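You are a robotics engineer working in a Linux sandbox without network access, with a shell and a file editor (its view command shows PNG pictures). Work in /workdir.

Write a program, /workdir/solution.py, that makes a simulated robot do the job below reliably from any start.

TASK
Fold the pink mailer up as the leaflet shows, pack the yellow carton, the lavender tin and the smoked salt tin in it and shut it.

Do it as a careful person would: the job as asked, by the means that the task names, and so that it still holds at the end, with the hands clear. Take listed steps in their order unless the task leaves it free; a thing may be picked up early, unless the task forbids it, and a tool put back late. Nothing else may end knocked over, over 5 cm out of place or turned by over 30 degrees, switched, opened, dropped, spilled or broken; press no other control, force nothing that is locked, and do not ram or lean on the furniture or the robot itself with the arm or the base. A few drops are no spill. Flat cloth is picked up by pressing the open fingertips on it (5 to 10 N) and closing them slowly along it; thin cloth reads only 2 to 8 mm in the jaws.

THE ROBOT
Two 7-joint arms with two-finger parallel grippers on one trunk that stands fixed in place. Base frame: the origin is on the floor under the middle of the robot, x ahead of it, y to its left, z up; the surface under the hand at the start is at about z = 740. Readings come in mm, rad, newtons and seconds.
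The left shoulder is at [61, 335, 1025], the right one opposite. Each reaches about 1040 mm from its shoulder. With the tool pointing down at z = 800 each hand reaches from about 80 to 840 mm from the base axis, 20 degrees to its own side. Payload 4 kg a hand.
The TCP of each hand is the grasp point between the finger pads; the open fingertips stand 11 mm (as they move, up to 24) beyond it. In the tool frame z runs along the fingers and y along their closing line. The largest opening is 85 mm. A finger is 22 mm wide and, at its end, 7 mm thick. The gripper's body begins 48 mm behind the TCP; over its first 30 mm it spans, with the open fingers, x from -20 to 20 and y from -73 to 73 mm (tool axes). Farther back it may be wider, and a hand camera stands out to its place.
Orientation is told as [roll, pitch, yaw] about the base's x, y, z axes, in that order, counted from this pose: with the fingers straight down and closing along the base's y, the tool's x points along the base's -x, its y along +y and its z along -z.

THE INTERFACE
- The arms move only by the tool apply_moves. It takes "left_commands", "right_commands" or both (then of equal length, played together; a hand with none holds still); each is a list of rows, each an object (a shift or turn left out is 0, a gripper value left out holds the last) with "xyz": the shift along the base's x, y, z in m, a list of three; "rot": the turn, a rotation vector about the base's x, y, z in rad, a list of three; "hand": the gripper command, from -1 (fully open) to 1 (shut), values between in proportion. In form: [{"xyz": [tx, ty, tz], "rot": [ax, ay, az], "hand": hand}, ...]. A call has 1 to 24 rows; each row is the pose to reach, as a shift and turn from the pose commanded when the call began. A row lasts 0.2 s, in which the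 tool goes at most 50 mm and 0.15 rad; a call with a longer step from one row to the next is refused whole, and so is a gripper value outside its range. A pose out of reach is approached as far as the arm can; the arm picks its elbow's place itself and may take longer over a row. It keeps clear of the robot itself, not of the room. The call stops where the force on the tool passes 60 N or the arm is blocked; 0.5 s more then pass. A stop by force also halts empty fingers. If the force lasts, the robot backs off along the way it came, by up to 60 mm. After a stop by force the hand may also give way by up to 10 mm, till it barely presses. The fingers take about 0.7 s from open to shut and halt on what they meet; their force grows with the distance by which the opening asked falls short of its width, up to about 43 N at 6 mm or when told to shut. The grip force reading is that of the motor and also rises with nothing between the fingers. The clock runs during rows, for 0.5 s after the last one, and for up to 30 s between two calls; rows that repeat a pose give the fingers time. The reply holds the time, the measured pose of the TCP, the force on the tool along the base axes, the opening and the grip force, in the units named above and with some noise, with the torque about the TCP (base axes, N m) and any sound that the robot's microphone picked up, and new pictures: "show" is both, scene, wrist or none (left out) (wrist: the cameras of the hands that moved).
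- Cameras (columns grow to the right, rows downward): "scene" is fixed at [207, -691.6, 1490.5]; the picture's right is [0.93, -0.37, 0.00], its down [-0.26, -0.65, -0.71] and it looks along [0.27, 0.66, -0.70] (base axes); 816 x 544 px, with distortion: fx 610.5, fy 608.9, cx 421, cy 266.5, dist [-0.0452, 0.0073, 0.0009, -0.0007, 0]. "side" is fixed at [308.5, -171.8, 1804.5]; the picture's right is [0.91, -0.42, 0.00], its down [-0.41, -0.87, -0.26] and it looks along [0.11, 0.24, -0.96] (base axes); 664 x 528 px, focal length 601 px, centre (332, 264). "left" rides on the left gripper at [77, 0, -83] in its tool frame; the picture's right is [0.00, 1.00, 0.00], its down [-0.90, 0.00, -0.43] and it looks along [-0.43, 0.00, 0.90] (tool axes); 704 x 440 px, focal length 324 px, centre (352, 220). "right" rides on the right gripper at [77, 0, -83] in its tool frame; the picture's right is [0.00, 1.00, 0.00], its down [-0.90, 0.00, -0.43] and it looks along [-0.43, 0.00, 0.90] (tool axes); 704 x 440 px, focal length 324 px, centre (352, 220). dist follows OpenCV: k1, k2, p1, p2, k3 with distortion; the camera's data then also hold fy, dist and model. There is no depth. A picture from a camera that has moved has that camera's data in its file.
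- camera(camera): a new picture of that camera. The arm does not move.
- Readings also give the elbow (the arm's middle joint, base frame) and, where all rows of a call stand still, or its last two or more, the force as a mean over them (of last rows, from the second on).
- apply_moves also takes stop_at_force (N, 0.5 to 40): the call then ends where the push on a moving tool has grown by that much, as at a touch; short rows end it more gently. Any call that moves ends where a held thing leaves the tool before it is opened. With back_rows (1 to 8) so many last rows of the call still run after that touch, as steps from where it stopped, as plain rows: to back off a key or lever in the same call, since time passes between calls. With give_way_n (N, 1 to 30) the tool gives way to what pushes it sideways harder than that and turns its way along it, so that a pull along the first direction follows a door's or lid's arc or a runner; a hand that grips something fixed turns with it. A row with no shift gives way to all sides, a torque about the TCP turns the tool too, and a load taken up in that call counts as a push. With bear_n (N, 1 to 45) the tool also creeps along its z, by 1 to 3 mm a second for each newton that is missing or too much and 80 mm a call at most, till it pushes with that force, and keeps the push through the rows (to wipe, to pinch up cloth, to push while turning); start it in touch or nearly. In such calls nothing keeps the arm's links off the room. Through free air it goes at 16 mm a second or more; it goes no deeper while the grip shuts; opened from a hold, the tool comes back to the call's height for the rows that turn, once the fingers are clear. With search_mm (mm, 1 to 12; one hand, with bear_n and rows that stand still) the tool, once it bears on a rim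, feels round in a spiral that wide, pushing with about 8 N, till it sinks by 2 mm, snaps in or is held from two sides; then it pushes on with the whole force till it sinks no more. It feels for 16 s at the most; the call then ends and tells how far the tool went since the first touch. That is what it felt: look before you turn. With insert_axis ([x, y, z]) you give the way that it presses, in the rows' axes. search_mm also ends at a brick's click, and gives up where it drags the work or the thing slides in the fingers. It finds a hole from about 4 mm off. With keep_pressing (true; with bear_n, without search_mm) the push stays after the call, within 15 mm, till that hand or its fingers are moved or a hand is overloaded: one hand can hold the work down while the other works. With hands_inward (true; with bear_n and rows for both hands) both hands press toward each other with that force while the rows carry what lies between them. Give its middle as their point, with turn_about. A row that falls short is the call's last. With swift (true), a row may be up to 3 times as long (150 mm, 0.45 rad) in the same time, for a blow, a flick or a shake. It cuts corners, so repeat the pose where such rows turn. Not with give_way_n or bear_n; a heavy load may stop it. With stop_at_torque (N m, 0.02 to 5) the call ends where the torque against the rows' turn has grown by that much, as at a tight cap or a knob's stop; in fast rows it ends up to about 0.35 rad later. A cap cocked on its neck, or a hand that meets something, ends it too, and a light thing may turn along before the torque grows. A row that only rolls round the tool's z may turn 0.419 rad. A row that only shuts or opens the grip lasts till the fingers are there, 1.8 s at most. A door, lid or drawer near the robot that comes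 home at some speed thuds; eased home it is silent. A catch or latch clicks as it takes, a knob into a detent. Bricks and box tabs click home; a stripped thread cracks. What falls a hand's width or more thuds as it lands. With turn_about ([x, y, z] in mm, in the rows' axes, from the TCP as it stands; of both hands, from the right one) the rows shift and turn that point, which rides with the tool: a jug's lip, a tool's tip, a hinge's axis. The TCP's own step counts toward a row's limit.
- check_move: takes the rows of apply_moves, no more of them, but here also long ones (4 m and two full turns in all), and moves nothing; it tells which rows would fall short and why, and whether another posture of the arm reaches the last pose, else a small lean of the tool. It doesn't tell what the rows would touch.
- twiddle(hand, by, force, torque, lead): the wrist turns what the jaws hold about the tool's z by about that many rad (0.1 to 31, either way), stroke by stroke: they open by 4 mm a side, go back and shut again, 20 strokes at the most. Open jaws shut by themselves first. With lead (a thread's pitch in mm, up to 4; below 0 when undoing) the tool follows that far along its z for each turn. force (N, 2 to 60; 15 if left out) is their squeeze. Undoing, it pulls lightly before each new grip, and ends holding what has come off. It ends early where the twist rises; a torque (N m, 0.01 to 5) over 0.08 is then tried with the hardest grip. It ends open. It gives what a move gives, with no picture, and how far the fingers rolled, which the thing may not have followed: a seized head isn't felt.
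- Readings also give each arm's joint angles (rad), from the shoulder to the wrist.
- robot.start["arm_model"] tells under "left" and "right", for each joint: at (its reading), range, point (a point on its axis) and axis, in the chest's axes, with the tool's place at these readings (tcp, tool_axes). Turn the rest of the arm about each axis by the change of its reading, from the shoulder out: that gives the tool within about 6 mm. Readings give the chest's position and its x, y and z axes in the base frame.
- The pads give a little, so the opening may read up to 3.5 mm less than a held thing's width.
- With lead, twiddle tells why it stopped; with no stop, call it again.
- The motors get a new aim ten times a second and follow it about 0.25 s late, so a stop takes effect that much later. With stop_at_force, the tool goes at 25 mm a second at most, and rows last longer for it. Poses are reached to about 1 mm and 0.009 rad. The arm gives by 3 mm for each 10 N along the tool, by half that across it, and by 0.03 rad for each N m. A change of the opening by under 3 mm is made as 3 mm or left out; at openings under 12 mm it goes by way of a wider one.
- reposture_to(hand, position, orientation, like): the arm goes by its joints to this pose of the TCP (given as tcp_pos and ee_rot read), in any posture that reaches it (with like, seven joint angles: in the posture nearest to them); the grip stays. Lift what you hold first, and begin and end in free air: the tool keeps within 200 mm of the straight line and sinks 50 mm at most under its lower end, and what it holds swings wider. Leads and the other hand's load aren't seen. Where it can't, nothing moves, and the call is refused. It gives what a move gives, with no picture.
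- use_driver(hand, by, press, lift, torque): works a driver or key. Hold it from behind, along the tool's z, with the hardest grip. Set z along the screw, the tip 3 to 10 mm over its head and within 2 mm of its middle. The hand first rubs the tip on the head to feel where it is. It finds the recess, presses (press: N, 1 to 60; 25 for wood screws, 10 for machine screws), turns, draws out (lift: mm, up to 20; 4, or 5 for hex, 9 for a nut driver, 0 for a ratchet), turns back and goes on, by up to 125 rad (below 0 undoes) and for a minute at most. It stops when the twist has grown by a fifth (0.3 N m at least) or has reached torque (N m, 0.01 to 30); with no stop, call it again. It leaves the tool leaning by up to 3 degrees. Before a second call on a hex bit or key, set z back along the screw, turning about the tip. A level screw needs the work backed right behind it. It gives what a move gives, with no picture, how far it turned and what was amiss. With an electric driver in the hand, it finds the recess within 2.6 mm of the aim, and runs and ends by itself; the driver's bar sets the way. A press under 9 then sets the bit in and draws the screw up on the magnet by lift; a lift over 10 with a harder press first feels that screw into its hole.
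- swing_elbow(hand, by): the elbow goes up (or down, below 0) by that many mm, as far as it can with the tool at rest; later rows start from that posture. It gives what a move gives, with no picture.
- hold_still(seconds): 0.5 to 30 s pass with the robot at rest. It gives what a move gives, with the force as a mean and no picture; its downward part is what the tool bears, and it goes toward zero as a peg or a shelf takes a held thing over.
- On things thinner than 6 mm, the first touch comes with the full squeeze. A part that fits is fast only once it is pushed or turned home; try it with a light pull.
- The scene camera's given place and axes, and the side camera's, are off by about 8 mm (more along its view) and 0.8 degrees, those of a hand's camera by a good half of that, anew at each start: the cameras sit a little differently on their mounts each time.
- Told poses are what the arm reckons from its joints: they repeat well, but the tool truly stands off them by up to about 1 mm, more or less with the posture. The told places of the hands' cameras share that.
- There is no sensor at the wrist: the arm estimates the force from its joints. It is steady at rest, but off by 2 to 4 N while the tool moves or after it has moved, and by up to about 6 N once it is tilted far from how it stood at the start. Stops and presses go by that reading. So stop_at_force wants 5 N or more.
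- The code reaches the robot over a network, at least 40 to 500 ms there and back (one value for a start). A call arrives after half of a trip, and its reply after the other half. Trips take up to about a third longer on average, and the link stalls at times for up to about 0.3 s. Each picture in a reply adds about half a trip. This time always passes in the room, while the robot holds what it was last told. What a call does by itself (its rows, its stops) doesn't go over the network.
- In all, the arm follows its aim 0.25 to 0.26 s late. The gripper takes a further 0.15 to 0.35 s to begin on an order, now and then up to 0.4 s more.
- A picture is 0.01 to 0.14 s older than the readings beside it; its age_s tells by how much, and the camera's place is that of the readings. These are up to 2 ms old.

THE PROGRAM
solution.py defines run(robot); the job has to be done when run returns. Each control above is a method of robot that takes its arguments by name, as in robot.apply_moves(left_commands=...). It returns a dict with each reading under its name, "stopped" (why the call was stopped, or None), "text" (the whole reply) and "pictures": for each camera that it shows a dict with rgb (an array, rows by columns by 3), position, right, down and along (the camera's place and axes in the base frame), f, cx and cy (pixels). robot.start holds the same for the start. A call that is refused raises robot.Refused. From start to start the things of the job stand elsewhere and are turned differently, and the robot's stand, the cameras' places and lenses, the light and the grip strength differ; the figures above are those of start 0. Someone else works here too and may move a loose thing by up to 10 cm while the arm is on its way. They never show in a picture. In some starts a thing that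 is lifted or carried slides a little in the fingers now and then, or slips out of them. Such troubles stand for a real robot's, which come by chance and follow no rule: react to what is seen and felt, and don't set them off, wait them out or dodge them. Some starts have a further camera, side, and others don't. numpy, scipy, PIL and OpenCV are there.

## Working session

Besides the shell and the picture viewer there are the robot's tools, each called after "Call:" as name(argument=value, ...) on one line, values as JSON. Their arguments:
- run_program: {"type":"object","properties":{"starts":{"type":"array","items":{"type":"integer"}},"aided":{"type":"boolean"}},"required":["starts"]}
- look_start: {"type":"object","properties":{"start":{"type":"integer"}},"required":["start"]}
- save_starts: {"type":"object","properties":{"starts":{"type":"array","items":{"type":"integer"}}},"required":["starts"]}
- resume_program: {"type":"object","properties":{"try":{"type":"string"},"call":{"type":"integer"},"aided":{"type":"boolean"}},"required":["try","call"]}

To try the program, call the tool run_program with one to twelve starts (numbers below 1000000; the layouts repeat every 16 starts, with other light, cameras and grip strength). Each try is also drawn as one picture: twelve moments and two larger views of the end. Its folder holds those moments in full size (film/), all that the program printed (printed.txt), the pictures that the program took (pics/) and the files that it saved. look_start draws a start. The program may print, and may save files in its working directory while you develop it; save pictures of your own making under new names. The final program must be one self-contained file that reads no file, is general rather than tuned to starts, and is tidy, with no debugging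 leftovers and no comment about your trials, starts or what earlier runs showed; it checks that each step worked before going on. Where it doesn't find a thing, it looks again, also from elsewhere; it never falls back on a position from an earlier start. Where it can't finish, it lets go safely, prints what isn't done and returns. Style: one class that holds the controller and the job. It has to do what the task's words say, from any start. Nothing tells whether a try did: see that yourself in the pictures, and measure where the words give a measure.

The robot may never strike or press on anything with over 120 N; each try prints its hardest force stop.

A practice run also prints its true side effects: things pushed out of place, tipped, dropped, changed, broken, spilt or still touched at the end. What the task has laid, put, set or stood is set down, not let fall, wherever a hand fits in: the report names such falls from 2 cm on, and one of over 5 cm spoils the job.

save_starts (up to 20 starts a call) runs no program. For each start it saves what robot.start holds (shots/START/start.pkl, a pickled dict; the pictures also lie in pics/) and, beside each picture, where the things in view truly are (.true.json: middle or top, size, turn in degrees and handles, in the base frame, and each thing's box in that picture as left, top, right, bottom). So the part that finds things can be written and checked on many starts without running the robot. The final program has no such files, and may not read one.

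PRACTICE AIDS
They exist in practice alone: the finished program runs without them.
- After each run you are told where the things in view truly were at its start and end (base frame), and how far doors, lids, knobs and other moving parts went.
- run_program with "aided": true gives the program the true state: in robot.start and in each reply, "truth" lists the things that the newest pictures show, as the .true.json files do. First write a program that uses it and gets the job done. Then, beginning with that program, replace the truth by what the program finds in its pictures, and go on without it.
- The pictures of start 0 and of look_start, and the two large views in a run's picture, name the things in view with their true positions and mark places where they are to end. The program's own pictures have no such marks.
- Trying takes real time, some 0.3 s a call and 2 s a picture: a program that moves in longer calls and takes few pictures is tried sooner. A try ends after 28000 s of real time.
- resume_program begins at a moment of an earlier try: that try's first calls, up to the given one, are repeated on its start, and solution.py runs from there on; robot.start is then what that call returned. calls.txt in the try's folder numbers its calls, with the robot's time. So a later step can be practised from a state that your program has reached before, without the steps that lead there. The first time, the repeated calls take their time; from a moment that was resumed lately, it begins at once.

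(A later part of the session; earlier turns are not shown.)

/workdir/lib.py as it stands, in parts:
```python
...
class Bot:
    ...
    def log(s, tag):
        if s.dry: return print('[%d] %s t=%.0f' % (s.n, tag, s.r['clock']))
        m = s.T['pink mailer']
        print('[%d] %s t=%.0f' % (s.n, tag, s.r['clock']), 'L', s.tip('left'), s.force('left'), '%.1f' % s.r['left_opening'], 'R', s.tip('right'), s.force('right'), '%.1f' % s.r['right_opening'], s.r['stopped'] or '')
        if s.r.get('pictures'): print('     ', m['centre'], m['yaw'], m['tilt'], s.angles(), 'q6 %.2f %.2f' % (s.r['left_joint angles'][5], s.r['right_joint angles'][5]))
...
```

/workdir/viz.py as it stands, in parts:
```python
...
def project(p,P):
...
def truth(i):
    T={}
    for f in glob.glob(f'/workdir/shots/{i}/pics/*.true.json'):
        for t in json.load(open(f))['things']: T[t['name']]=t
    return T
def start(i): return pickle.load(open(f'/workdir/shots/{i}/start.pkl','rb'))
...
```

```bash
cd /workdir; cat late.py; cat e.py; cat dry.py; cat mont.py; ls runs | tr '\n' ' '
```

```text
def item(b, name):
    t = b.T[name]; return b.MR.T @ (np.array(t['centre']) - b.Mo), t['yaw'] - np.degrees(np.arctan2(b.MR[1, 0], b.MR[0, 0]))
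def pack(b):
    P = lambda deg: lean([0, -1], deg, [0, -1])
    c, yaw = item(b, 'yellow carton'); yaw = -((-yaw) % 180); R = rz(yaw) @ P(0); print('carton', c, yaw)
    b.go(left=b.W([-200, -60, 170], P(0), 30), right=[b.W([c[0], c[1], 110], R, 85)], show='wrist'); b.log('over carton')
    b.go(right=[b.W([c[0], c[1], 35], R, 85), b.W([c[0], c[1], 13], R, 85)], step=25)
    b.go(right=b.W([c[0], c[1], 13], R, 72), hold=3); b.log('grip'); print(b.r['right_grip_force'])
    b.go(right=[b.W([c[0], c[1], 100], R, 72), b.W([180, -40, 100], P(0), 72), b.W([0, -24, 85], P(0), 72)], show='wrist'); b.log('over box')
    b.go(right=[b.W([0, -22, 30], P(0), 72), b.W([0, -24, 11.5], P(0), 72)], step=20, hold=1); b.log('set')
    b.go(right=[b.W([0, -24, 11.5], P(0), 85)] * 3 + [b.W([0, -24, 85], P(0), 85)], step=25, show='wrist'); b.log('free')
    R = P(21)
    for name, X in (('lavender tin', -18), ('smoked salt tin', 21)):
        c, _ = item(b, name)
        b.go(right=[b.W([180, -20, 100], R, 62), b.W([c[0], c[1], 100], R, 62)], show='wrist')
        b.go(right=[b.W([c[0], c[1], 40], R, 62), b.W([c[0], c[1], 16], R, 62)], step=25)
        b.go(right=b.W([c[0], c[1], 16], R, 40), hold=3); b.log('grip'); print(b.r['right_grip_force'])
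        b.go(right=[b.W([c[0], c[1], 100], R, 40), b.W([180, -10, 100], R, 40), b.W([X, 0, 90], R, 40)], show='wrist')
        b.go(right=[b.W([X, 21, 50], R, 40), b.W([X, 23, 14.5], R, 40)], step=20, hold=1); b.log('set')
        b.go(right=[b.W([X, 23, 14.5], R, 52)] * 3 + [b.W([X, 23, 38], R, 52)], step=25); b.log('free')
        if X < 0:
            b.go(right=[b.W([10, 23, 38], R, 14), b.W([32, 23, 38], R, 14), b.W([32, 23, 38], R, 14), b.W([32, 23, 13], R, 14), b.W([0, 23, 13], R, 14), b.W([0, 23, 13], R, 14), b.W([10, 22, 40], R, 14)], step=15); b.log('pushed')
        b.go(right=b.W([10, 0, 95], R, 52), show='wrist'); b.log('up')
        if not b.dry: print([item(b, n) for n in ('yellow carton', 'lavender tin', 'smoked salt tin')])
def on_lid(b, h, X, w, u, op, phi=0):
    """side pose with the front finger's inner tip edge at X, w before the lid and u along it"""
    sx = SIDE[h]; Q = rx(phi)
    return b.W(np.array([0, 54, 62.5]) + Q @ [sx * X, op / 2 - w, u], Q @ lean([sx, 0], 70, [-sx, 0]), op)
def wing_at(b, h, th, phi=0, r=36, op=54):
    return on_lid(b, h, 77.5 + r * np.cos(np.radians(th)), r * np.sin(np.radians(th)), 52, op, phi)
def wing_pinch(b, h, phi=0): return on_lid(b, h, 42, 1.5, 52, 0, phi)
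def fold_wing(b, h, pre=()):
    k = h[0] + 'lw'; A = list(range(-30, 121, 15))
    b.go(**{h: list(pre) + [on_lid(b, h, 165, -27, 65, 54), on_lid(b, h, 105, -27, 52, 54)]})
    b.go(**{h: [wing_at(b, h, a) for a in A[:7]]}, show='wrist', moving={k: [max(0, a + 14) for a in A[:7]]}, allow=k); b.log('wing 70')
    b.go(**{h: [wing_at(b, h, a) for a in A[7:]] + [on_lid(b, h, 50, 24, 52, 44), on_lid(b, h, 43, 12, 52, 22), on_lid(b, h, 42, 8, 52, 13)]}, hold=2, show='wrist', moving={k: [a + 8 for a in A[7:]] + [142, 165, 175]}, allow=k + ' lid'); b.log('wing flat')
def crease_tuck(b, h, pre=()):
    at = lambda th, r=38: on_lid(b, h, 50, r * np.sin(np.radians(th)), 104 + r * np.cos(np.radians(th)), 0)
    A = list(range(-25, 101, 25))
    b.go(**{h: list(pre) + [on_lid(b, h, 165, -30, 140, 0), at(-45, 45)]})
    b.go(**{h: [at(a) for a in A]}, step=12, hold=2, show='wrist', moving=dict(tf=[max(0, a + 24) for a in A]), allow='tf'); b.log('tuck')
    b.go(**{h: [at(a) for a in (80, 60, 40)] + [at(25, 50), on_lid(b, h, 165, 10, 150, 30)]}, step=25, show='wrist', moving=dict(tf=[104, 84, 68, 68, 68]), allow='tf'); b.log('tuck free')
def wings(b):
    RG = lean([0, -1], 6, [0, -1]); S = lambda sx: lean([sx, 0], 70, [-sx, 0])
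    b.go(right=[b.W([84.5, -25, 95], RG, 30)] * 3 + [b.W([84.5, -25, 28], RG, 30)], left=b.W([-230, -20, 150], lean([-1, 0], 35, [-1, -1]) , 54) if 0 else b.W([-230, -20, 150], lean([-1, 0], 35, [0.3, -1]), 54))
    b.go(right=b.W([84.5, -25, 28], RG, 0), hold=3, allow=ALL); b.log('wall grip')
    fold_wing(b, 'left')
    b.go(right=[b.W([84.5, -25, 28], RG, 30)] * 3 + [b.W([84.5, -25, 90], RG, 30)], allow=ALL)
    crease_tuck(b, 'right', pre=[b.W([200, -40, 170], lean([1, 0], 35, [-0.3, -1]), 0)])
    fold_wing(b, 'right')
    both = lambda f: {h: f(h) for h in SIDE}
    F = (8, 16, 24, 32, 40, 48)
    b.go(**both(lambda h: [wing_pinch(b, h, f) for f in F]), hold=8, show='wrist', moving=dict(lid=F), allow='lid llw rlw'); b.log('lid 48')
    b.go(**both(lambda h: [wing_pinch(b, h, f) for f in (40, 30)] + [on_lid(b, h, 43, 12, 52, 22, 30), on_lid(b, h, 50, 24, 52, 44, 30)] + [wing_at(b, h, a, 30) for a in (120, 105, 90, 75)] + [on_lid(b, h, 130, 25, 65, 54, 30)]),
         step=12, show='both', moving=dict(lid=[40] + [30] * 8, llw=[175, 175, 165, 142, 128, 113, 98, 92, 92], rlw=[175, 175, 165, 142, 128, 113, 98, 92, 92]), allow='lid llw rlw'); b.log('wings free')
def lid_pt(phi, u, tau=0, a=0):
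    d = lambda deg: np.array([-np.sin(np.radians(deg)), np.cos(np.radians(deg))])
    return np.array([54, 62.5]) + u * d(phi) + a * d(phi + tau) + 1.5 * d(phi + tau - 90)
def jaws(b, h, back, front, X=15):
    v = front - back; op = min(85, np.linalg.norm(v)); m = (front + back) / 2
    return b.W([X, m[0], m[1]], frame([0, -v[1], v[0]], [-SIDE[h], 0, 0]), op)
def shut_lid(b):
    h = 'right'; RB = lean([0, 1], 30, [0, 1]); stop = lambda y, z: b.W([15, y, z], RB, 70)
    wide = lambda p, op=85: jaws(b, h, p, p - [op, 0])
    b.go(left=[on_lid(b, 'left', 170, 10, 90, 54, 30), b.W([-150, 130, 140], lean([-1, 1], 40, [1, 1]), 70), stop(110, 110), stop(95, 50), stop(67, 45)], right=[on_lid(b, h, 170, 10, 110, 54, 30), b.W([130, -15, 220], lean([1, 0], 25, [-1, 0]), 85), wide(np.array([32, 205]))], show='both'); b.log('ready')
    F = (26, 34, 42, 50)
    b.go(right=[wide(lid_pt(26, 72) + [10, 0])] + [wide(lid_pt(f, 68)) for f in F], step=20, hold=1, show='wrist', moving=dict(lid=(28,) + F), allow='lid'); b.log('lid 50')
    B = lid_pt(50, 68); A = lid_pt(50, 104, 115, 24)
    b.go(right=[jaws(b, h, B, A + [-d, 0]) for d in (40, 32, 24, 16, 8, 0)], hold=3, show='wrist', moving=dict(tf=[70, 76, 82, 88, 100, 115]), allow='lid tf'); b.log('tuck 115')
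    F = (55, 60, 65, 69)
    b.go(right=[jaws(b, h, lid_pt(f, 68), lid_pt(f, 104, 115, 24)) for f in F], hold=1, show='wrist', moving=dict(lid=F), allow='lid tf'); b.log('lid 69')
    F = (69, 69, 69, 75, 81, 87, 91, 94)
    b.go(right=[wide(lid_pt(f, 68), op) for f, op in zip(F, (50, 66, 70, 70, 70, 70, 70, 70))], hold=2, show='both', moving=dict(lid=F, tf=[103, 103, 103, 100, 96, 92, 89, 87]), allow='lid tf'); b.log('lid down')
    wait(b, 3); b.log('held')
    b.go(right=[wide(lid_pt(90, 68) + [0, z], 70) for z in (5, 25, 90)], left=[stop(67, 45), stop(90, 55), stop(110, 130)], show='both', allow='lid'); b.log('off')
    wait(b, 20); look(b, 'later', 'right')
def dry(robot):
    b = Bot(robot); b.Mo = np.array([425, 232, 740.]); b.MR = rz(-90); RG = lean([0, -1], 6, [0, -1])
    b.state.update(fw=90, bw=90, **{s + k: 90 for s in 'lr' for k in ('fe', 'be', 'ow', 'wt', 'iw')})
    robot.margin = -99; b.go(left=b.W([-160, -40, 150], RG, 30), right=b.W([160, -40, 150], RG, 30)); robot.margin = 4
    pack(b); wings(b); shut_lid(b)
def out_pose(h, deg): return lean([SIDE[h], 0], deg, [SIDE[h], 0])
def free_wing(b, h):
    k = h[0] + 'lw'
    b.go(**{h: [on_lid(b, h, 43, 12, 52, 22), on_lid(b, h, 50, 24, 52, 44)] + [wing_at(b, h, a) for a in (120, 105, 90, 75)] + [on_lid(b, h, 130, 25, 65, 54), on_lid(b, h, 175, 25, 90, 54)]}, step=25, show='wrist', moving={k: [165, 142, 128, 113, 98, 96, 96, 96]}, allow='lid ' + k); b.log('wing free')
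def wings(b):
    RG = lean([0, -1], 6, [0, -1])
    b.go(right=[b.W([84.5, -25, 95], RG, 30)] * 3 + [b.W([84.5, -25, 28], RG, 30)], left=b.W([-230, -20, 150], lean([-1, 0], 35, [0.3, -1]), 54))
    b.go(right=b.W([84.5, -25, 28], RG, 0), hold=3, allow=ALL); b.log('wall grip')
    fold_wing(b, 'left'); free_wing(b, 'left')
    b.go(right=[b.W([84.5, -25, 28], RG, 30)] * 3 + [b.W([84.5, -25, 90], RG, 30)], allow=ALL)
    b.go(right=[b.W([200, -40, 150], lean([1, 0], 35, [-0.3, -1]), 36), on_lid(b, 'right', 165, 18, 85, 36), on_lid(b, 'right', 64, 18, 58, 36)],
         left=[b.W([-190, 60, 240], lean([-1, 0], 20, [0.3, 1]), 0), b.W([-150, 85, 250], out_pose('left', 10), 0), b.W([-40, 85, 250], out_pose('left', 10), 0)])
    b.go(right=on_lid(b, 'right', 64, 0, 58, 0), hold=3, allow='lid rlw'); b.log('lid grip')
    at = lambda th, r=36: b.W([0, 54 - r * np.sin(np.radians(th)), 166.5 + r * np.cos(np.radians(th))], out_pose('left', 10))
    A = list(range(-22, 119, 20))
    b.go(left=[b.W([0, 85, 240], out_pose('left', 10)), at(-45, 44)] + [at(a) for a in A], step=25, hold=2, show='both', moving=dict(tf=[0, 0] + [max(0, a + 8) for a in A]), allow='tf'); b.log('tuck')
    R = out_pose('left', 22)
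    b.go(left=[at(a) for a in (100, 80, 60, 40)] + [b.W([-20, 20, 225], out_pose('left', 10)), b.W([-125, 0, 205], R, 56), b.W([-105, 0, 100], R, 56), b.W([-93, 0, 70], R, 56)], step=35, show='wrist', moving=dict(tf=[105, 85, 66, 65, 65, 65, 65, 65]), allow='tf'); b.log('tuck free')
    b.go(left=b.W([-93, 0, 53], R, 56), step=10, hold=1, allow=ALL); b.log('hold')
    b.go(right=[on_lid(b, 'right', 64, 18, 58, 36)] * 3 + [on_lid(b, 'right', 150, 18, 75, 54)], allow='lid rlw')
    fold_wing(b, 'right'); free_wing(b, 'right')
def shut_lid(b):
    h = 'right'; X = 35
    wide = lambda p, op=85: jaws(b, h, p, p - [op, 0], X)
    b.go(right=[b.W([150, 20, 225], lean([1, 0], 25, [-1, 0]), 85), wide(np.array([68, 225]))], show='both'); b.log('ready')
    F = (0, 10, 20, 30, 40, 50)
    b.go(right=[wide(lid_pt(0, 82) + [12, 0])] + [wide(lid_pt(f, 82 - f * 0.28)) for f in F], step=25, hold=1, show='wrist', moving=dict(lid=(0,) + F), allow='lid'); b.log('lid 50')
    B = lid_pt(50, 68); A = lid_pt(50, 104, 115, 26)
    b.go(right=[jaws(b, h, B, A + [-d, 0], X) for d in (40, 32, 24, 16, 8, 0)], hold=3, show='wrist', moving=dict(tf=[70, 76, 82, 88, 100, 115]), allow='lid tf'); b.log('tuck 115')
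    F = (55, 60, 64, 68)
    b.go(right=[jaws(b, h, lid_pt(f, 68), lid_pt(f, 104, 115, 26), X) for f in F], hold=1, show='both', moving=dict(lid=F), allow='lid tf'); b.log('lid 68')
    F = (68, 68, 69, 75, 81, 87, 91, 95)
    b.go(right=[wide(lid_pt(f, 68), op) for f, op in zip(F, (50, 66, 70, 70, 70, 70, 70, 70))], hold=2, show='both', moving=dict(lid=F, tf=[103, 103, 103, 100, 96, 92, 89, 87]), allow='lid tf'); b.log('lid down')
    wait(b, 3); b.log('held')
    b.go(right=[wide(lid_pt(90, 68) + [0, z], 70) for z in (5, 25, 90)], show='wrist', allow='lid'); b.log('off')
    R = out_pose('left', 22); b.go(left=[b.W([-93, 0, 70], R, 56), b.W([-150, 0, 130], R, 56)], show='both', allow=ALL); b.log('clear')
    wait(b, 20); look(b, 'later', 'right')
def dry(robot):
    b = Bot(robot); b.Mo = np.array([425, 232, 740.]); b.MR = rz(-90); RG = lean([0, -1], 6, [0, -1])
    b.state.update(fw=90, bw=90, **{s + k: 90 for s in 'lr' for k in ('fe', 'be', 'ow', 'wt', 'iw')})
    robot.margin = -99; b.go(left=b.W([-160, -40, 150], RG, 30), right=b.W([160, -40, 150], RG, 30)); robot.margin = 4
    wings(b); shut_lid(b)
def shut_lid(b):
    h = 'right'; X = 35
    wide = lambda p, op=85: jaws(b, h, p, p - [op, 0], X)
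    F = (0, 10, 20, 30, 40, 52)
    b.go(right=[wide(lid_pt(0, 82) + [12, 0])] + [wide(lid_pt(f, 82 - f * 0.27)) for f in F], step=25, hold=1, moving=dict(lid=(0,) + F), allow='lid'); b.log('lid 50')
    B = lid_pt(52, 68); A = lid_pt(52, 104, 114, 24)
    b.go(right=[jaws(b, h, B, A + [-d, 0], X) for d in (40, 32, 24, 16, 8, 0)], hold=3, show='wrist', moving=dict(tf=[70, 76, 82, 88, 100, 115]), allow='lid tf'); b.log('tuck 115')
    F = (58, 64, 70, 76)
    b.go(right=[jaws(b, h, lid_pt(f, 68), lid_pt(f, 104, 114, 24), X) for f in F], hold=1, show='wrist', moving=dict(lid=F), allow='lid tf'); b.log('lid 76')
    b.go(right=wide(lid_pt(80, 68), 58), turn=0.09, hold=2, show='wrist', moving=dict(lid=[78], tf=[98]), allow='lid tf'); b.log('tuck free')
    F = (85, 90, 94, 98)
    b.go(right=[wide(lid_pt(f, 68), 58) for f in F], hold=2, show='wrist', moving=dict(lid=F, tf=[96, 92, 89, 87]), allow='lid tf'); b.log('lid down')
    b.go(right=[wide(lid_pt(90, 68) + [0, z], 58) for z in (5, 25, 90)], show='wrist', allow='lid'); b.log('off')
    wait(b, 8); look(b, 'later', 'right')
    R = out_pose('left', 22); b.go(left=[b.W([-93, 0, 70], R, 56), b.W([-150, 0, 130], R, 56)], show='both', allow=ALL); b.log('clear')
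    wait(b, 10); look(b, 'later', 'right')
def run(robot):
    import time; t0 = time.time()
    b = Bot(robot); b.mailer()
    c = b.Mo + b.MR @ [0, 78, 0]; b.Mo = c; b.MR = rz(-90)
    for h in SIDE:
        p, R, _ = b.W([SIDE[h] * 150, -40, 225], lean([1, 0], 0, [0, -1]), 85)
        t = b.r['clock']
        try:
            r = robot.reposture_to(hand=h, position=p.tolist(), orientation=Rot.from_matrix(R @ R0.T).as_euler('xyz').tolist(), like=[-0.4, 0.5, -1.0, 1.45, 0.45, 1.4, 2.5]); b.take({**b.r, **r}); b.sync(h)
            print(h, 'repostured', round(b.r['clock'] - t, 1), b.r[h + '_tcp_pos'], p)
        except robot.Refused as e: print(h, e)
    joints(b)
    both = lambda f: {h: f(SIDE[h]) for h in SIDE}
    b.go(**both(lambda s: b.W([s * 150, -40, 225], lean([1, 0], 0, [0, -1]), 85)), hold=1, show='both')
    b.go(**both(lambda s: b.W([s * 170, 0, 130], lean([s, 0], 25, [-s, 0]), 85)), hold=1, show='wrist'); joints(b)
    b.go(**both(lambda s: b.W([s * 130, 20, 170], lean([1, 0], 0, [0, 1]), 85)), hold=1, show='wrist'); joints(b)
    print(b.r['clock'], time.time() - t0, t0 % 10000)
"""dry run: python3 dry.py  (runs dry(robot) of solution.py against a perfect robot, prints clearances and reach)"""
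import numpy as np, geo, sys, pickle
from scipy.spatial.transform import Rotation as Rot
R0 = np.diag([-1.0, 1.0, -1.0])
SH = {'left': np.array([60., 330, 1025]), 'right': np.array([60., -330, 1025])}
class Fake:
    class Refused(Exception): pass
    dry = True
    def __init__(s, start):
        s.start = dict(start); s.r = dict(start); s.bot = None; s.margin = 5
        s.pose = {h: (np.array(start[h + '_tcp_pos'], float), Rot.from_euler('xyz', start[h + '_ee_rot']).as_matrix() @ R0) for h in SH}
    def reply(s):
        for h, (p, R) in s.pose.items(): s.r[h + '_tcp_pos'] = p.tolist(); s.r[h + '_ee_rot'] = Rot.from_matrix(R @ R0.T).as_euler('xyz').tolist()
        s.r.update(text='', stopped=None, pictures={}); return dict(s.r)
    def camera(s, camera): r = s.reply(); r['pictures'] = {camera: None}; return r
    def hold_still(s, seconds): s.r['clock'] += seconds; return s.reply()
    def apply_moves(s, left_commands=None, right_commands=None, **kw):
        b = s.bot; cmds = {h: c for h, c in (('left', left_commands), ('right', right_commands)) if c}
        base = dict(s.pose); n = len(next(iter(cmds.values()))); notes = {}
        for i in range(n):
            prev = dict(s.pose)
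            for h, c in cmds.items():
                s.pose[h] = (base[h][0] + np.array(c[i]['xyz']) * 1000, Rot.from_rotvec(c[i]['rot']).as_matrix() @ base[h][1])
                op = s.r[h + '_opening'] = (1 - c[i]['hand']) / 2 * 85
                p, R = s.pose[h]; d = np.linalg.norm(p - R[:, 2] * 309.5 - SH[h])
                if not 252 < d < 728: notes.setdefault((h, 'REACH'), []).append((i, round(d)))
            state = b.model_state(i / max(n - 1, 1))
            for h in SH:
                if h not in cmds and not b.moving: continue
                op = s.r[h + '_opening']; pts, names = geo.gripper(op)
                for f in (1.0, 0.66, 0.33):
                    if f < 1 and np.linalg.norm(s.pose[h][0] - prev[h][0]) < 12: break
                    p = f * s.pose[h][0] + (1 - f) * prev[h][0]; R = s.pose[h][1]
                    tl = 10.6 - 44.0 + np.sqrt(57.5**2 - (37.0 - (85.4 - op) / 2) ** 2)
                    q = (pts @ R.T + p + R[:, 2] * tl - b.Mo) @ b.MR
                    ds = geo.dist(q, state); ds['table'] = q[:, 2]
                    for pn, d in ds.items():
                        for part in set(names[d < s.margin]):
                            if part in ('tip', 'finger') and (pn in b.allow or pn == 'table' or h not in cmds or (pn in ('floor', 'row', 'low') and d[names == part].min() > 1.5)): continue
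                            notes.setdefault((h, part + '~' + pn), []).append((i, round(d[names == part].min())))
            a, c = [(s.pose[h][0][None] - np.linspace(-20, 310, 23)[:, None] * s.pose[h][1][:, 2]) for h in SH]
            rad = np.interp(np.linspace(-20, 310, 23), [-20, 20, 60, 310], [15, 30, 52, 52])
            gap = (np.linalg.norm(a[:, None] - c[None], axis=2) - rad[:, None] - rad[None]).min()
            if gap < 8: notes.setdefault(('both', 'ARMS'), []).append((i, round(gap)))
        s.r['clock'] += 0.2 * n + 0.9
        if notes: print('    !! call %d (%d rows):' % (b.n + 1, n), '; '.join('%s %s rows %d-%d %s' % (h[0], k, v[0][0], v[-1][0], (min(x[1] for x in v), max(x[1] for x in v)) if k == 'REACH' else min(x[1] for x in v)) for (h, k), v in notes.items()))
        return s.reply()
if __name__ == '__main__':
    import viz, json, glob
    i = int(sys.argv[1]) if len(sys.argv) > 1 else 15
    st = viz.start(i); st['truth'] = list(viz.truth(i).values())
    ns = {}; exec(open('solution.py').read(), ns); ns['dry'](Fake(st))
"""python3 mont.py RUN cols item...   item = name[:x0,y0,x1,y1]; tiles scaled to one size"""
import sys,cv2,numpy as np,glob
run,cols=sys.argv[1],int(sys.argv[2]); d=glob.glob('runs/%s*'%run)[0]; W=1400//cols; ims=[]
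for it in sys.argv[3:]:
    n,_,c=it.partition(':'); f=(glob.glob('%s/pics/%s.png'%(d,n)) or glob.glob('%s/film/%s*.png'%(d,n)) or glob.glob('%s/%s.png'%(d,n)))[0]; a=cv2.imread(f)
    if c: x0,y0,x1,y1=map(int,c.split(',')); a=a[y0:y1,x0:x1]
    a=cv2.resize(a,(W,int(a.shape[0]*W/a.shape[1])),interpolation=cv2.INTER_CUBIC); cv2.putText(a,n,(4,16),0,.55,(0,255,255),2); ims.append(a)
rows=[]
for i in range(0,len(ims),cols):
    r=ims[i:i+cols]; H=max(a.shape[0] for a in r); r=np.hstack([np.pad(a,((0,H-a.shape[0]),(0,0),(0,0))) for a in r]); rows.append(np.pad(r,((0,0),(0,W*cols-r.shape[1]),(0,0))))
cv2.imwrite('v/a.png',np.vstack(rows))
002_start15 003_start15 004_start15 005_start15 006_start15 007_start15 008_start15 009_start15 010_start15 011_start15 011_start3 012_start15 013_start15 014_start15 015_start15 016_start15 017_start15 018_start15 019_start15 020_start15 021_start15 022_start15 023_start15 024_start15 025_start15 026_start15 027_start15 028_start15 029_start15 030_start15 031_start15 032_start15 033_start15 034_start15 035_start15 036_start15 037_start15 038_start15 039_start15 040_start15 041_start15 042_start15 043_start15 044_start0 044_start14 044_start2 044_start4 044_start8 044_start9 
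```

```bash
cd /workdir; ls runs/044_start2/pics runs/043_start15/pics | tr '\n' ' '; python3 mont.py 044_start2 3 003_scene 003_left 003_right 004_left 004_right 005_left 005_right 2>&1 | tail -3; cat runs/044_start2/printed.txt | head -20
```

```text
runs/043_start15/pics: 154_right.json 154_right.png 154_scene.json 154_scene.png 156_right.json 156_right.png 157_right.json 157_right.png 158_right.json 158_right.png 159_right.json 159_right.png 160_right.json 160_right.png 163_right.json 163_right.png 164_left.json 164_left.png 164_scene.json 164_scene.png 165_left.json 165_left.png 165_right.json 165_right.png 165_scene.json 165_scene.png 167_right.json 167_right.png  runs/044_start2/pics: 000_left.json 000_left.png 000_right.json 000_right.png 000_scene.json 000_scene.png 000_side.json 000_side.png 004_left.json 004_left.png 004_right.json 004_right.png 004_scene.json 004_scene.png 005_left.json 005_left.png 005_right.json 005_right.png 006_left.json 006_left.png 006_right.json 006_right.png     n,_,c=it.partition(':'); f=(glob.glob('%s/pics/%s.png'%(d,n)) or glob.glob('%s/film/%s*.png'%(d,n)) or glob.glob('%s/%s.png'%(d,n)))[0]; a=cv2.imread(f)
                               ~~~~~~~~~~~~~~~~~~~~~~~~~~~~~~~~~~~~~~~~~~~~~~~~~~~~~~~~~~~~~~~~~~~~~~~~~~~~~~~~~~~~~~~~~~~~~~~~~~~~~~~~~^^^
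IndexError: list index out of range
left repostured 2.5 [386.5, 411.0, 975.7] [386.2 410.8 975.8]
right repostured 3.4 [386.6, 110.9, 975.6] [386.2 110.8 975.8]
     q [-1.14, 1.0, -1.9, 1.91, 0.93, 1.65, 2.26] [0.44, 0.88, -1.14, 1.18, 0.78, 1.52, 1.69]
     q [-1.31, 1.11, -1.46, 1.8, 0.72, 1.22, 1.27] [0.12, 0.78, -0.89, 1.71, 0.48, 0.6, 0.46]
     q [-0.82, 0.52, -0.94, 1.86, 0.49, 1.02, -0.33] [0.76, 0.82, -0.25, 1.05, 0.18, 1.3, -0.98]
14.2 17.427095890045166 1972.6662764549255
```

```bash
cd /workdir; python3 mont.py 044_start2 2 004_left 004_right 005_left 005_right 006_left 006_right; cat runs/044_start2/pics/004_left.json
```

```text
{"position": [308.9, 411.2, 1059.0], "right": [0.0, 1.0, -0.0004], "down": [0.9038, 0.0002, 0.4281], "along": [0.4281, -0.0005, -0.9038], "f": 324.4, "cx": 352.0, "cy": 220.0, "age_s": 0.044}
```

View /workdir/v/a.png

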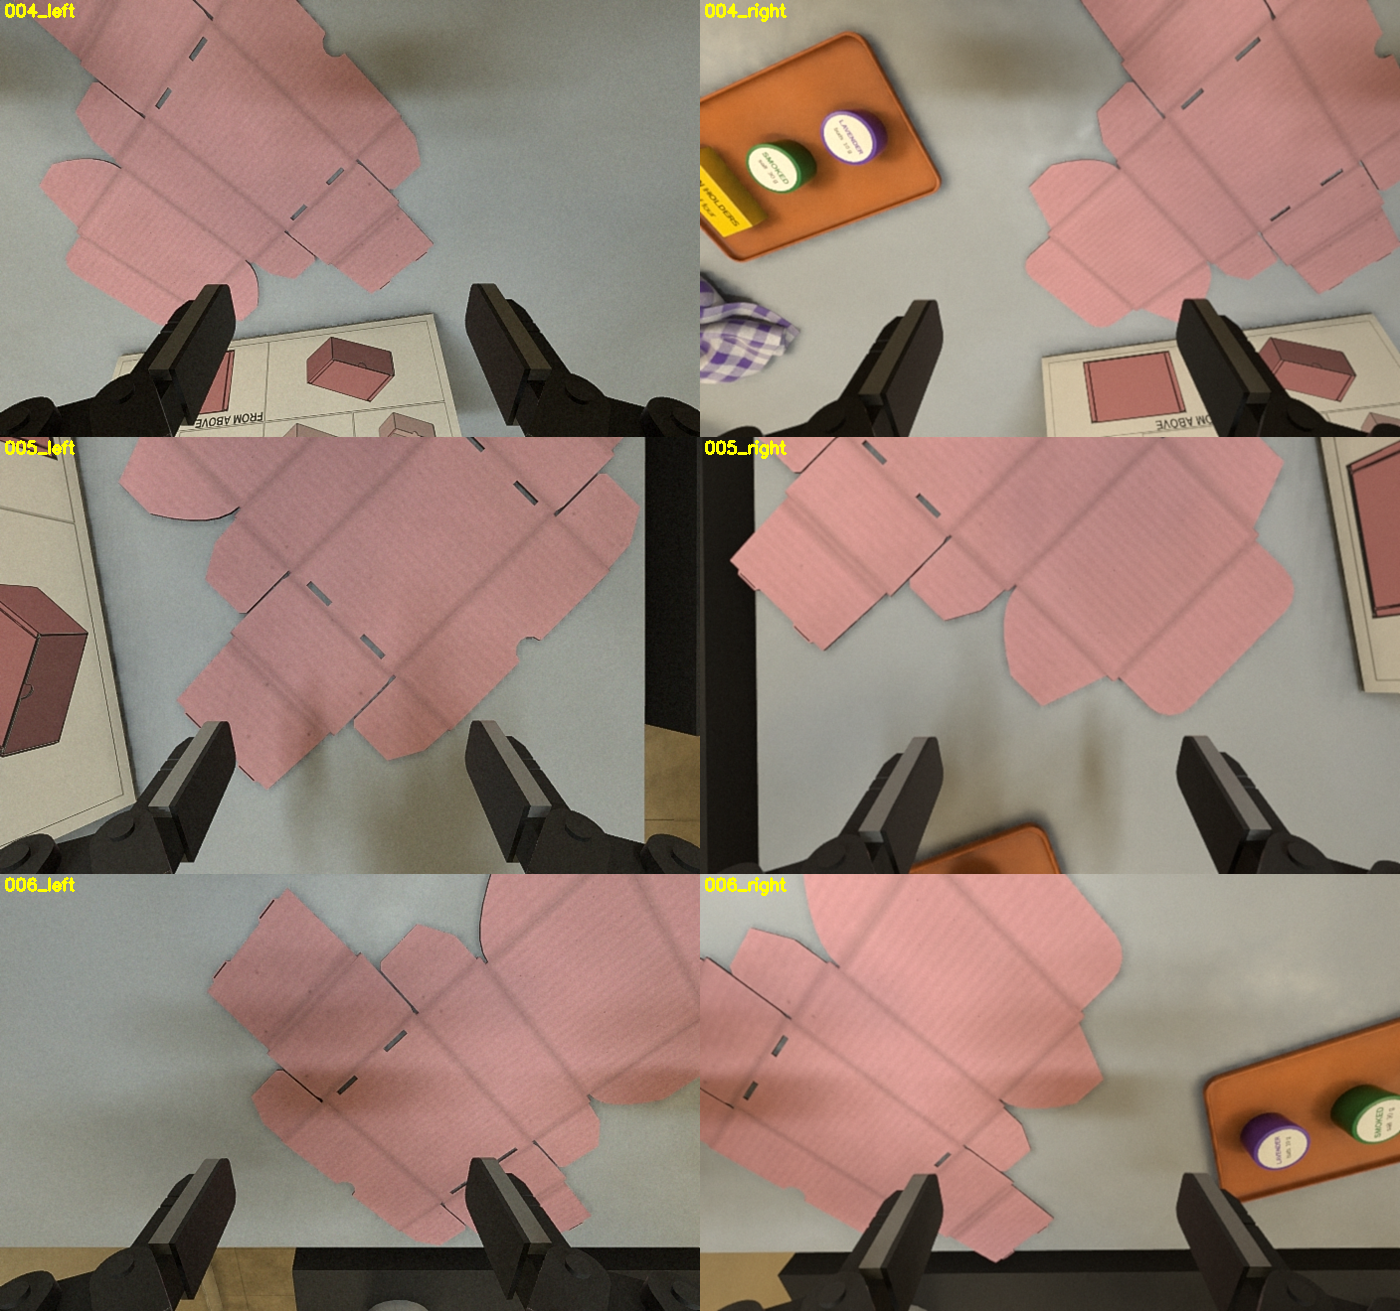

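```bash
cd /workdir; for r in 035 036 038 039 040 041 042; do echo $r $(ls runs/${r}_start15/pics | grep png | sed 's/.png//' | tr '\n' ' '); done; ls runs/043_start15; python3 - <<'E'
import json
t=json.load(open('shots/15/pics/000_scene.true.json'))
for x in t['things']: print({k:v for k,v in x.items() if k!='box'})
E
```

```text
035 035_scene 039_scene 040_scene 051_right 052_right 060_left
036 055_right 063_left 065_left 067_left 069_left 076_right 078_right 080_right 082_right 087_left 087_right 087_scene 088_left 088_right 090_left 090_scene 091_right
038 094_left 094_scene 095_right 097_right 099_right 100_right 101_right 102_right 103_right 104_right
039 094_left 094_scene 095_right 097_right 099_right 100_right 101_right 102_right 103_right
040 094_left 094_scene 095_right 097_right 099_right 100_right 101_right 103_right 105_right 106_right 107_right 109_left 113_right 114_left 117_left 118_left 119_left 120_left 123_left 124_left 125_left 126_left 128_left 128_right 128_scene
041 130_left 130_right 130_scene 131_left 131_right 134_right 136_right 138_right 141_right 142_left 142_right 147_right 148_right 151_right 152_left 152_right 156_right 160_left 161_left 165_right 166_right 169_right 170_right 171_left 171_right 172_left 172_right 172_scene 174_left 174_right 174_scene 175_right 176_right 177_right 178_right 178_scene 180_left 180_right 180_scene 181_left 181_right 181_scene 184_right
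042 131_left 131_right 131_scene 135_left 136_left 138_left 144_left 144_scene 145_left 149_right 150_right 152_right 153_right 153_scene 154_right 155_right 156_right 156_scene 157_right 157_scene 159_right 160_left 160_scene 161_left 161_right 161_scene 164_right
calls.txt
film
film.png
hist.pkl
pics
printed.txt
solution.py
{'name': 'pink mailer', 'centre': [440.0, 183.0, 741.0], 'size': [176.0, 108.0, 3.0], 'yaw': -78.0, 'tilt': 0, 'foot_top_z': [740.0, 743.0]}
{'name': 'yellow carton', 'centre': [488.0, -304.0, 755.0], 'size': [80.0, 36.0, 22.0], 'yaw': 7.0, 'tilt': 0, 'foot_top_z': [744.0, 766.0]}
{'name': 'pink mailer inside', 'top': [444.0, 184.0, 743.0], 'size': [132.0, 81.0], 'yaw': -78.0}
{'name': 'lavender tin', 'centre': [468.0, -146.0, 756.0], 'size': [47.0, 47.0, 25.0], 'yaw': 7.0, 'tilt': 0, 'foot_top_z': [744.0, 769.0]}
{'name': 'smoked salt tin', 'centre': [478.0, -225.0, 756.0], 'size': [47.0, 47.0, 25.0], 'yaw': 7.0, 'tilt': 0, 'foot_top_z': [744.0, 769.0]}
{'name': 'pink mailer right back ear', 'centre': [544.0, 94.0, 741.0], 'handles': [[544.0, 76.0, 741.0]], 'moves': 'turns', 'axis': [-0.98, -0.21, 0.0], 'pivot': [541.0, 118.0, 741.0], 'now': 0.0, 'shut_open': [90.0, 0.0]}
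{'name': 'pink mailer back wall', 'centre': [523.0, 201.0, 741.0], 'moves': 'turns', 'axis': [0.21, -0.98, 0.0], 'pivot': [493.0, 194.0, 741.0], 'now': -0.0, 'shut_open': [90.0, 0.0]}
{'name': 'pink mailer right outer wall', 'centre': [465.0, 67.0, 741.0], 'moves': 'turns', 'axis': [-0.98, -0.21, 0.0], 'pivot': [458.0, 97.0, 741.0], 'now': -0.0, 'shut_open': [90.0, 0.0]}
{'name': 'pink mailer right lid wing', 'centre': [625.0, 121.0, 741.0], 'handles': [[640.0, 102.0, 741.0]], 'moves': 'turns', 'axis': [-0.98, -0.21, 0.0], 'pivot': [618.0, 142.0, 741.0], 'now': 0.0, 'shut_open': [90.0, 0.0]}
{'name': 'orange prep tray', 'centre': [478.0, -227.0, 745.0], 'size': [150.0, 260.0, 11.0], 'yaw': 7.0, 'tilt': 0, 'foot_top_z': [740.0, 751.0]}
{'name': 'pink mailer lid', 'centre': [604.0, 218.0, 741.0], 'moves': 'turns', 'axis': [0.21, -0.98, 0.0], 'pivot': [552.0, 207.0, 741.0], 'now': -0.0, 'shut_open': [90.0, 0.0]}
{'name': 'pink mailer right wall top', 'centre': [472.0, 34.0, 741.0], 'moves': 'turns', 'axis': [-0.98, -0.21, 0.0], 'pivot': [471.0, 37.0, 741.0], 'now': 0.0, 'shut_open': [90.0, 0.0]}
{'name': 'pink mailer right inner wall', 'centre': [479.0, 1.0, 741.0], 'handles': [[483.0, -21.0, 741.0]], 'moves': 'turns', 'axis': [-0.98, -0.21, 0.0], 'pivot': [472.0, 31.0, 741.0], 'now': 0.0, 'shut_open': [90.0, 0.0]}
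{'name': 'pink mailer right front ear', 'centre': [381.0, 60.0, 741.0], 'handles': [[389.0, 43.0, 741.0]], 'moves': 'turns', 'axis': [-0.98, -0.21, 0.0], 'pivot': [374.0, 82.0, 741.0], 'now': -0.0, 'shut_open': [90.0, 0.0]}
{'name': 'pink mailer left back ear', 'centre': [499.0, 307.0, 741.0], 'handles': [[491.0, 324.0, 741.0]], 'moves': 'turns', 'axis': [0.98, 0.21, 0.0], 'pivot': [506.0, 284.0, 741.0], 'now': 0.0, 'shut_open': [90.0, 0.0]}
{'name': 'pink mailer front wall', 'centre': [358.0, 166.0, 741.0], 'moves': 'turns', 'axis': [-0.21, 0.98, 0.0], 'pivot': [387.0, 172.0, 741.0], 'now': 0.0, 'shut_open': [90.0, 0.0]}
```

```bash
cd /workdir; python3 mont.py 036 3 055_right 063_left 069_left 082_right 087_left 087_right 087_scene 088_left 088_right; cp v/a.png v/b.png;  python3 mont.py 040 3 103_right 107_right 109_left 113_right 120_left 126_left 128_left 128_right 128_scene
```

```text
(no output)
```

View /workdir/v/b.png

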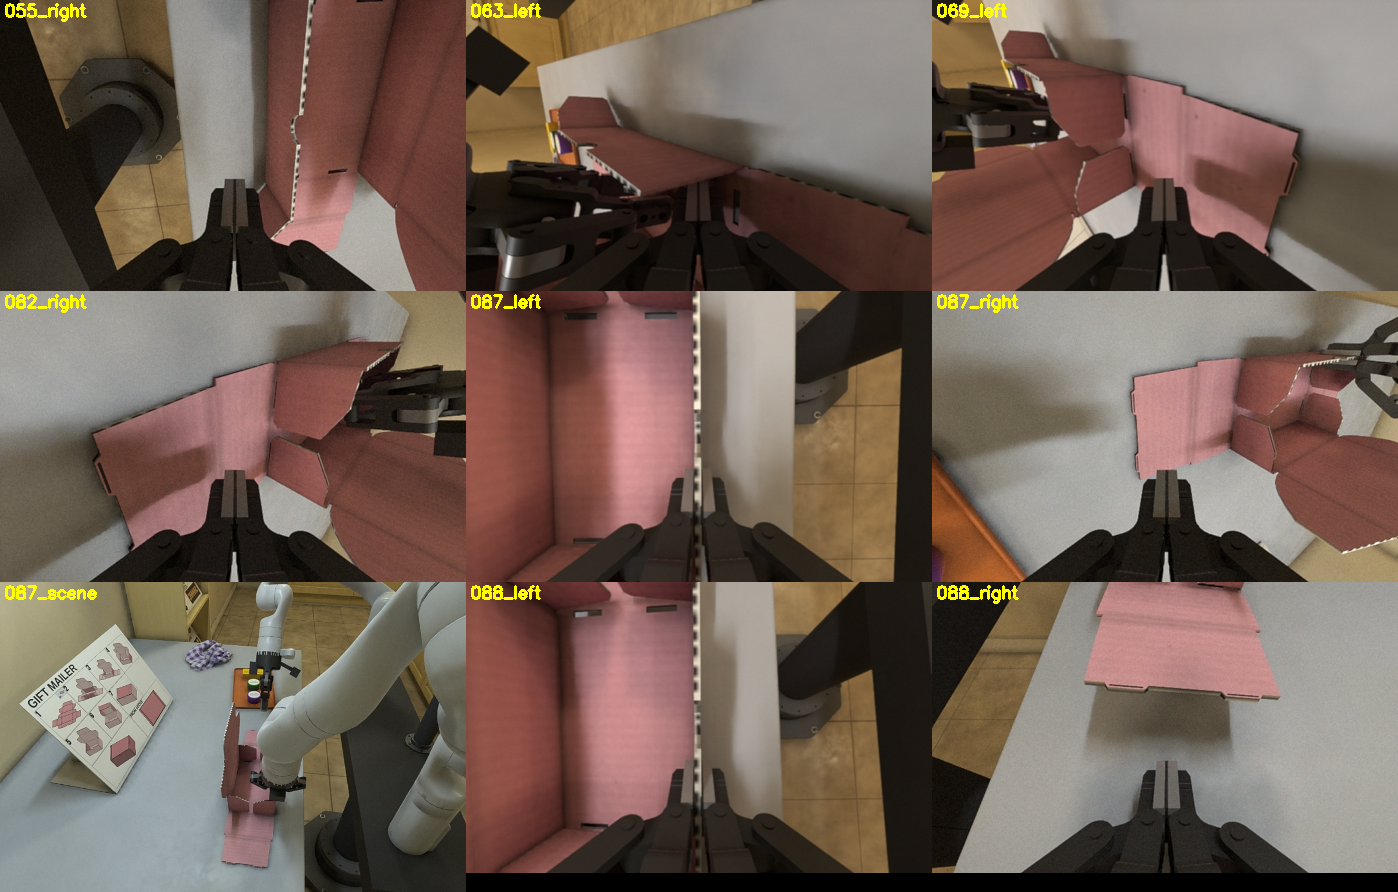

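View /workdir/v/a.png

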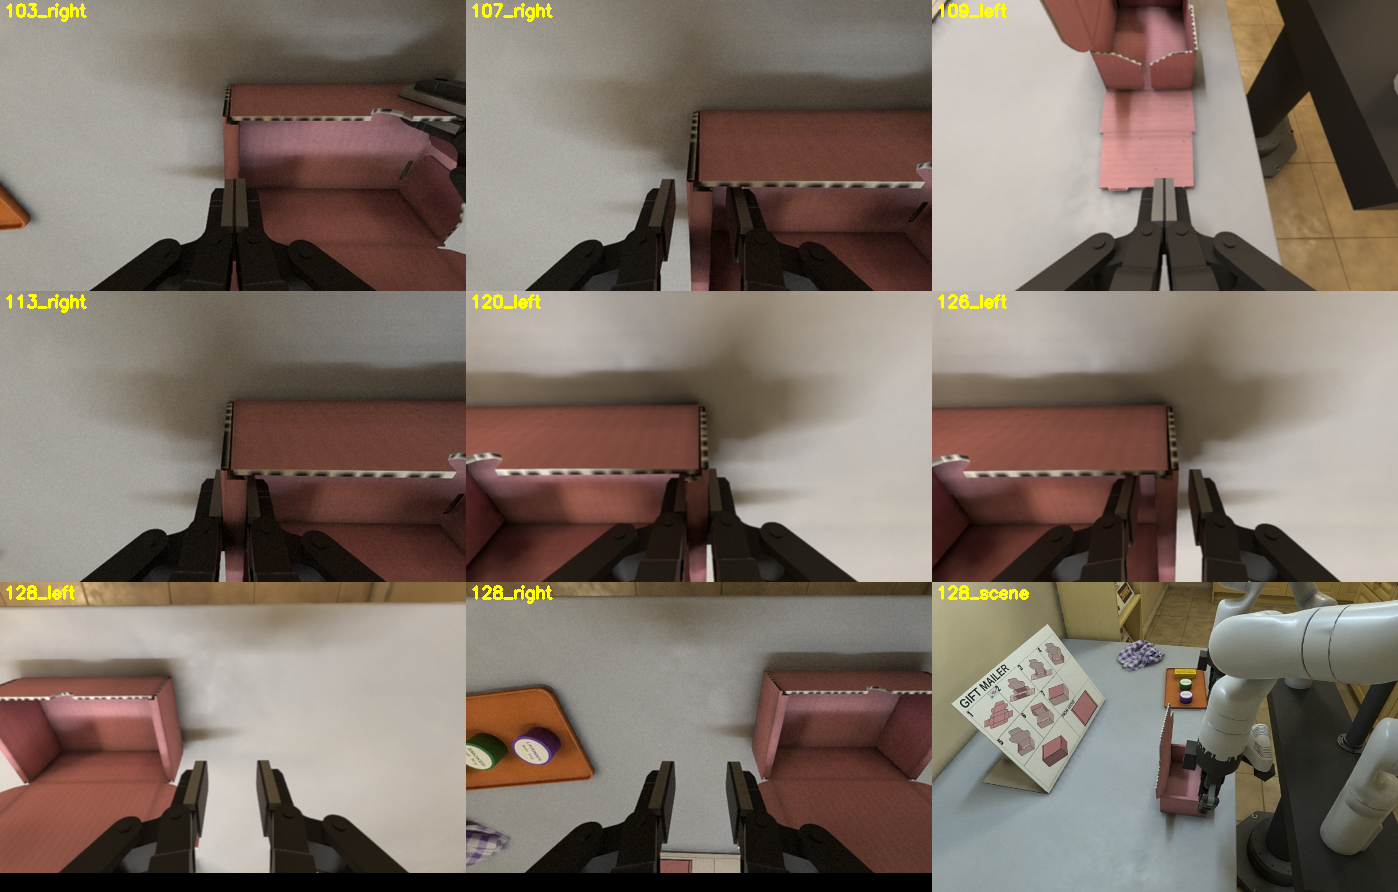

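```bash
cd /workdir; cat > /tmp/c.py <<'E'
import numpy as np,cv2,glob,viz
np.set_printoptions(precision=2,suppress=True,linewidth=200)
def ab(rgb):
    v=np.log(np.asarray(rgb,float)+4); return np.stack([v[...,0]-v[...,1],v[...,2]-v[...,1]],-1)
rows={}
for i in range(16):
    T=viz.truth(i); st=viz.start(i)
    for c,p in st['pictures'].items():
        im=cv2.GaussianBlur(p['rgb'],(0,0),1)
        m=T['pink mailer']; a=np.radians(m['yaw']); R=np.array([[np.cos(a),-np.sin(a)],[np.sin(a),np.cos(a)]])
        def samp(pts,z):
            P=np.column_stack([pts,np.full(len(pts),z)]); uv=viz.project(p,P).round().astype(int)
            ok=(uv[:,0]>=0)&(uv[:,0]<im.shape[1])&(uv[:,1]>=0)&(uv[:,1]<im.shape[0]); return im[uv[ok,1],uv[ok,0]]
        g=np.array([(x,y) for x in range(-60,61,10) for y in range(-90,200,10)])
        s=samp(g@R.T+m['centre'][:2],743); 
        g=np.array([(sx*x,y) for sx in(-1,1) for x in range(160,220,10) for y in range(90,200,10)])
        t=samp(g@R.T+m['centre'][:2],740)
        if len(s)>100 and len(t)>30:
            s=s[ab(s)[:,0]>0.2] if (ab(s)[:,0]>0.2).any() else s
            print(i,c,'pink',np.median(s,0),np.median(ab(s),0),'table',np.median(t,0),np.median(ab(t),0))
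E
PYTHONPATH=. python3 /tmp/c.py
```

```text
Traceback (most recent call last):
  File "/tmp/c.py", line 1, in <module>
    import numpy as np,cv2,glob,viz
ModuleNotFoundError: No module named 'cv2'
```

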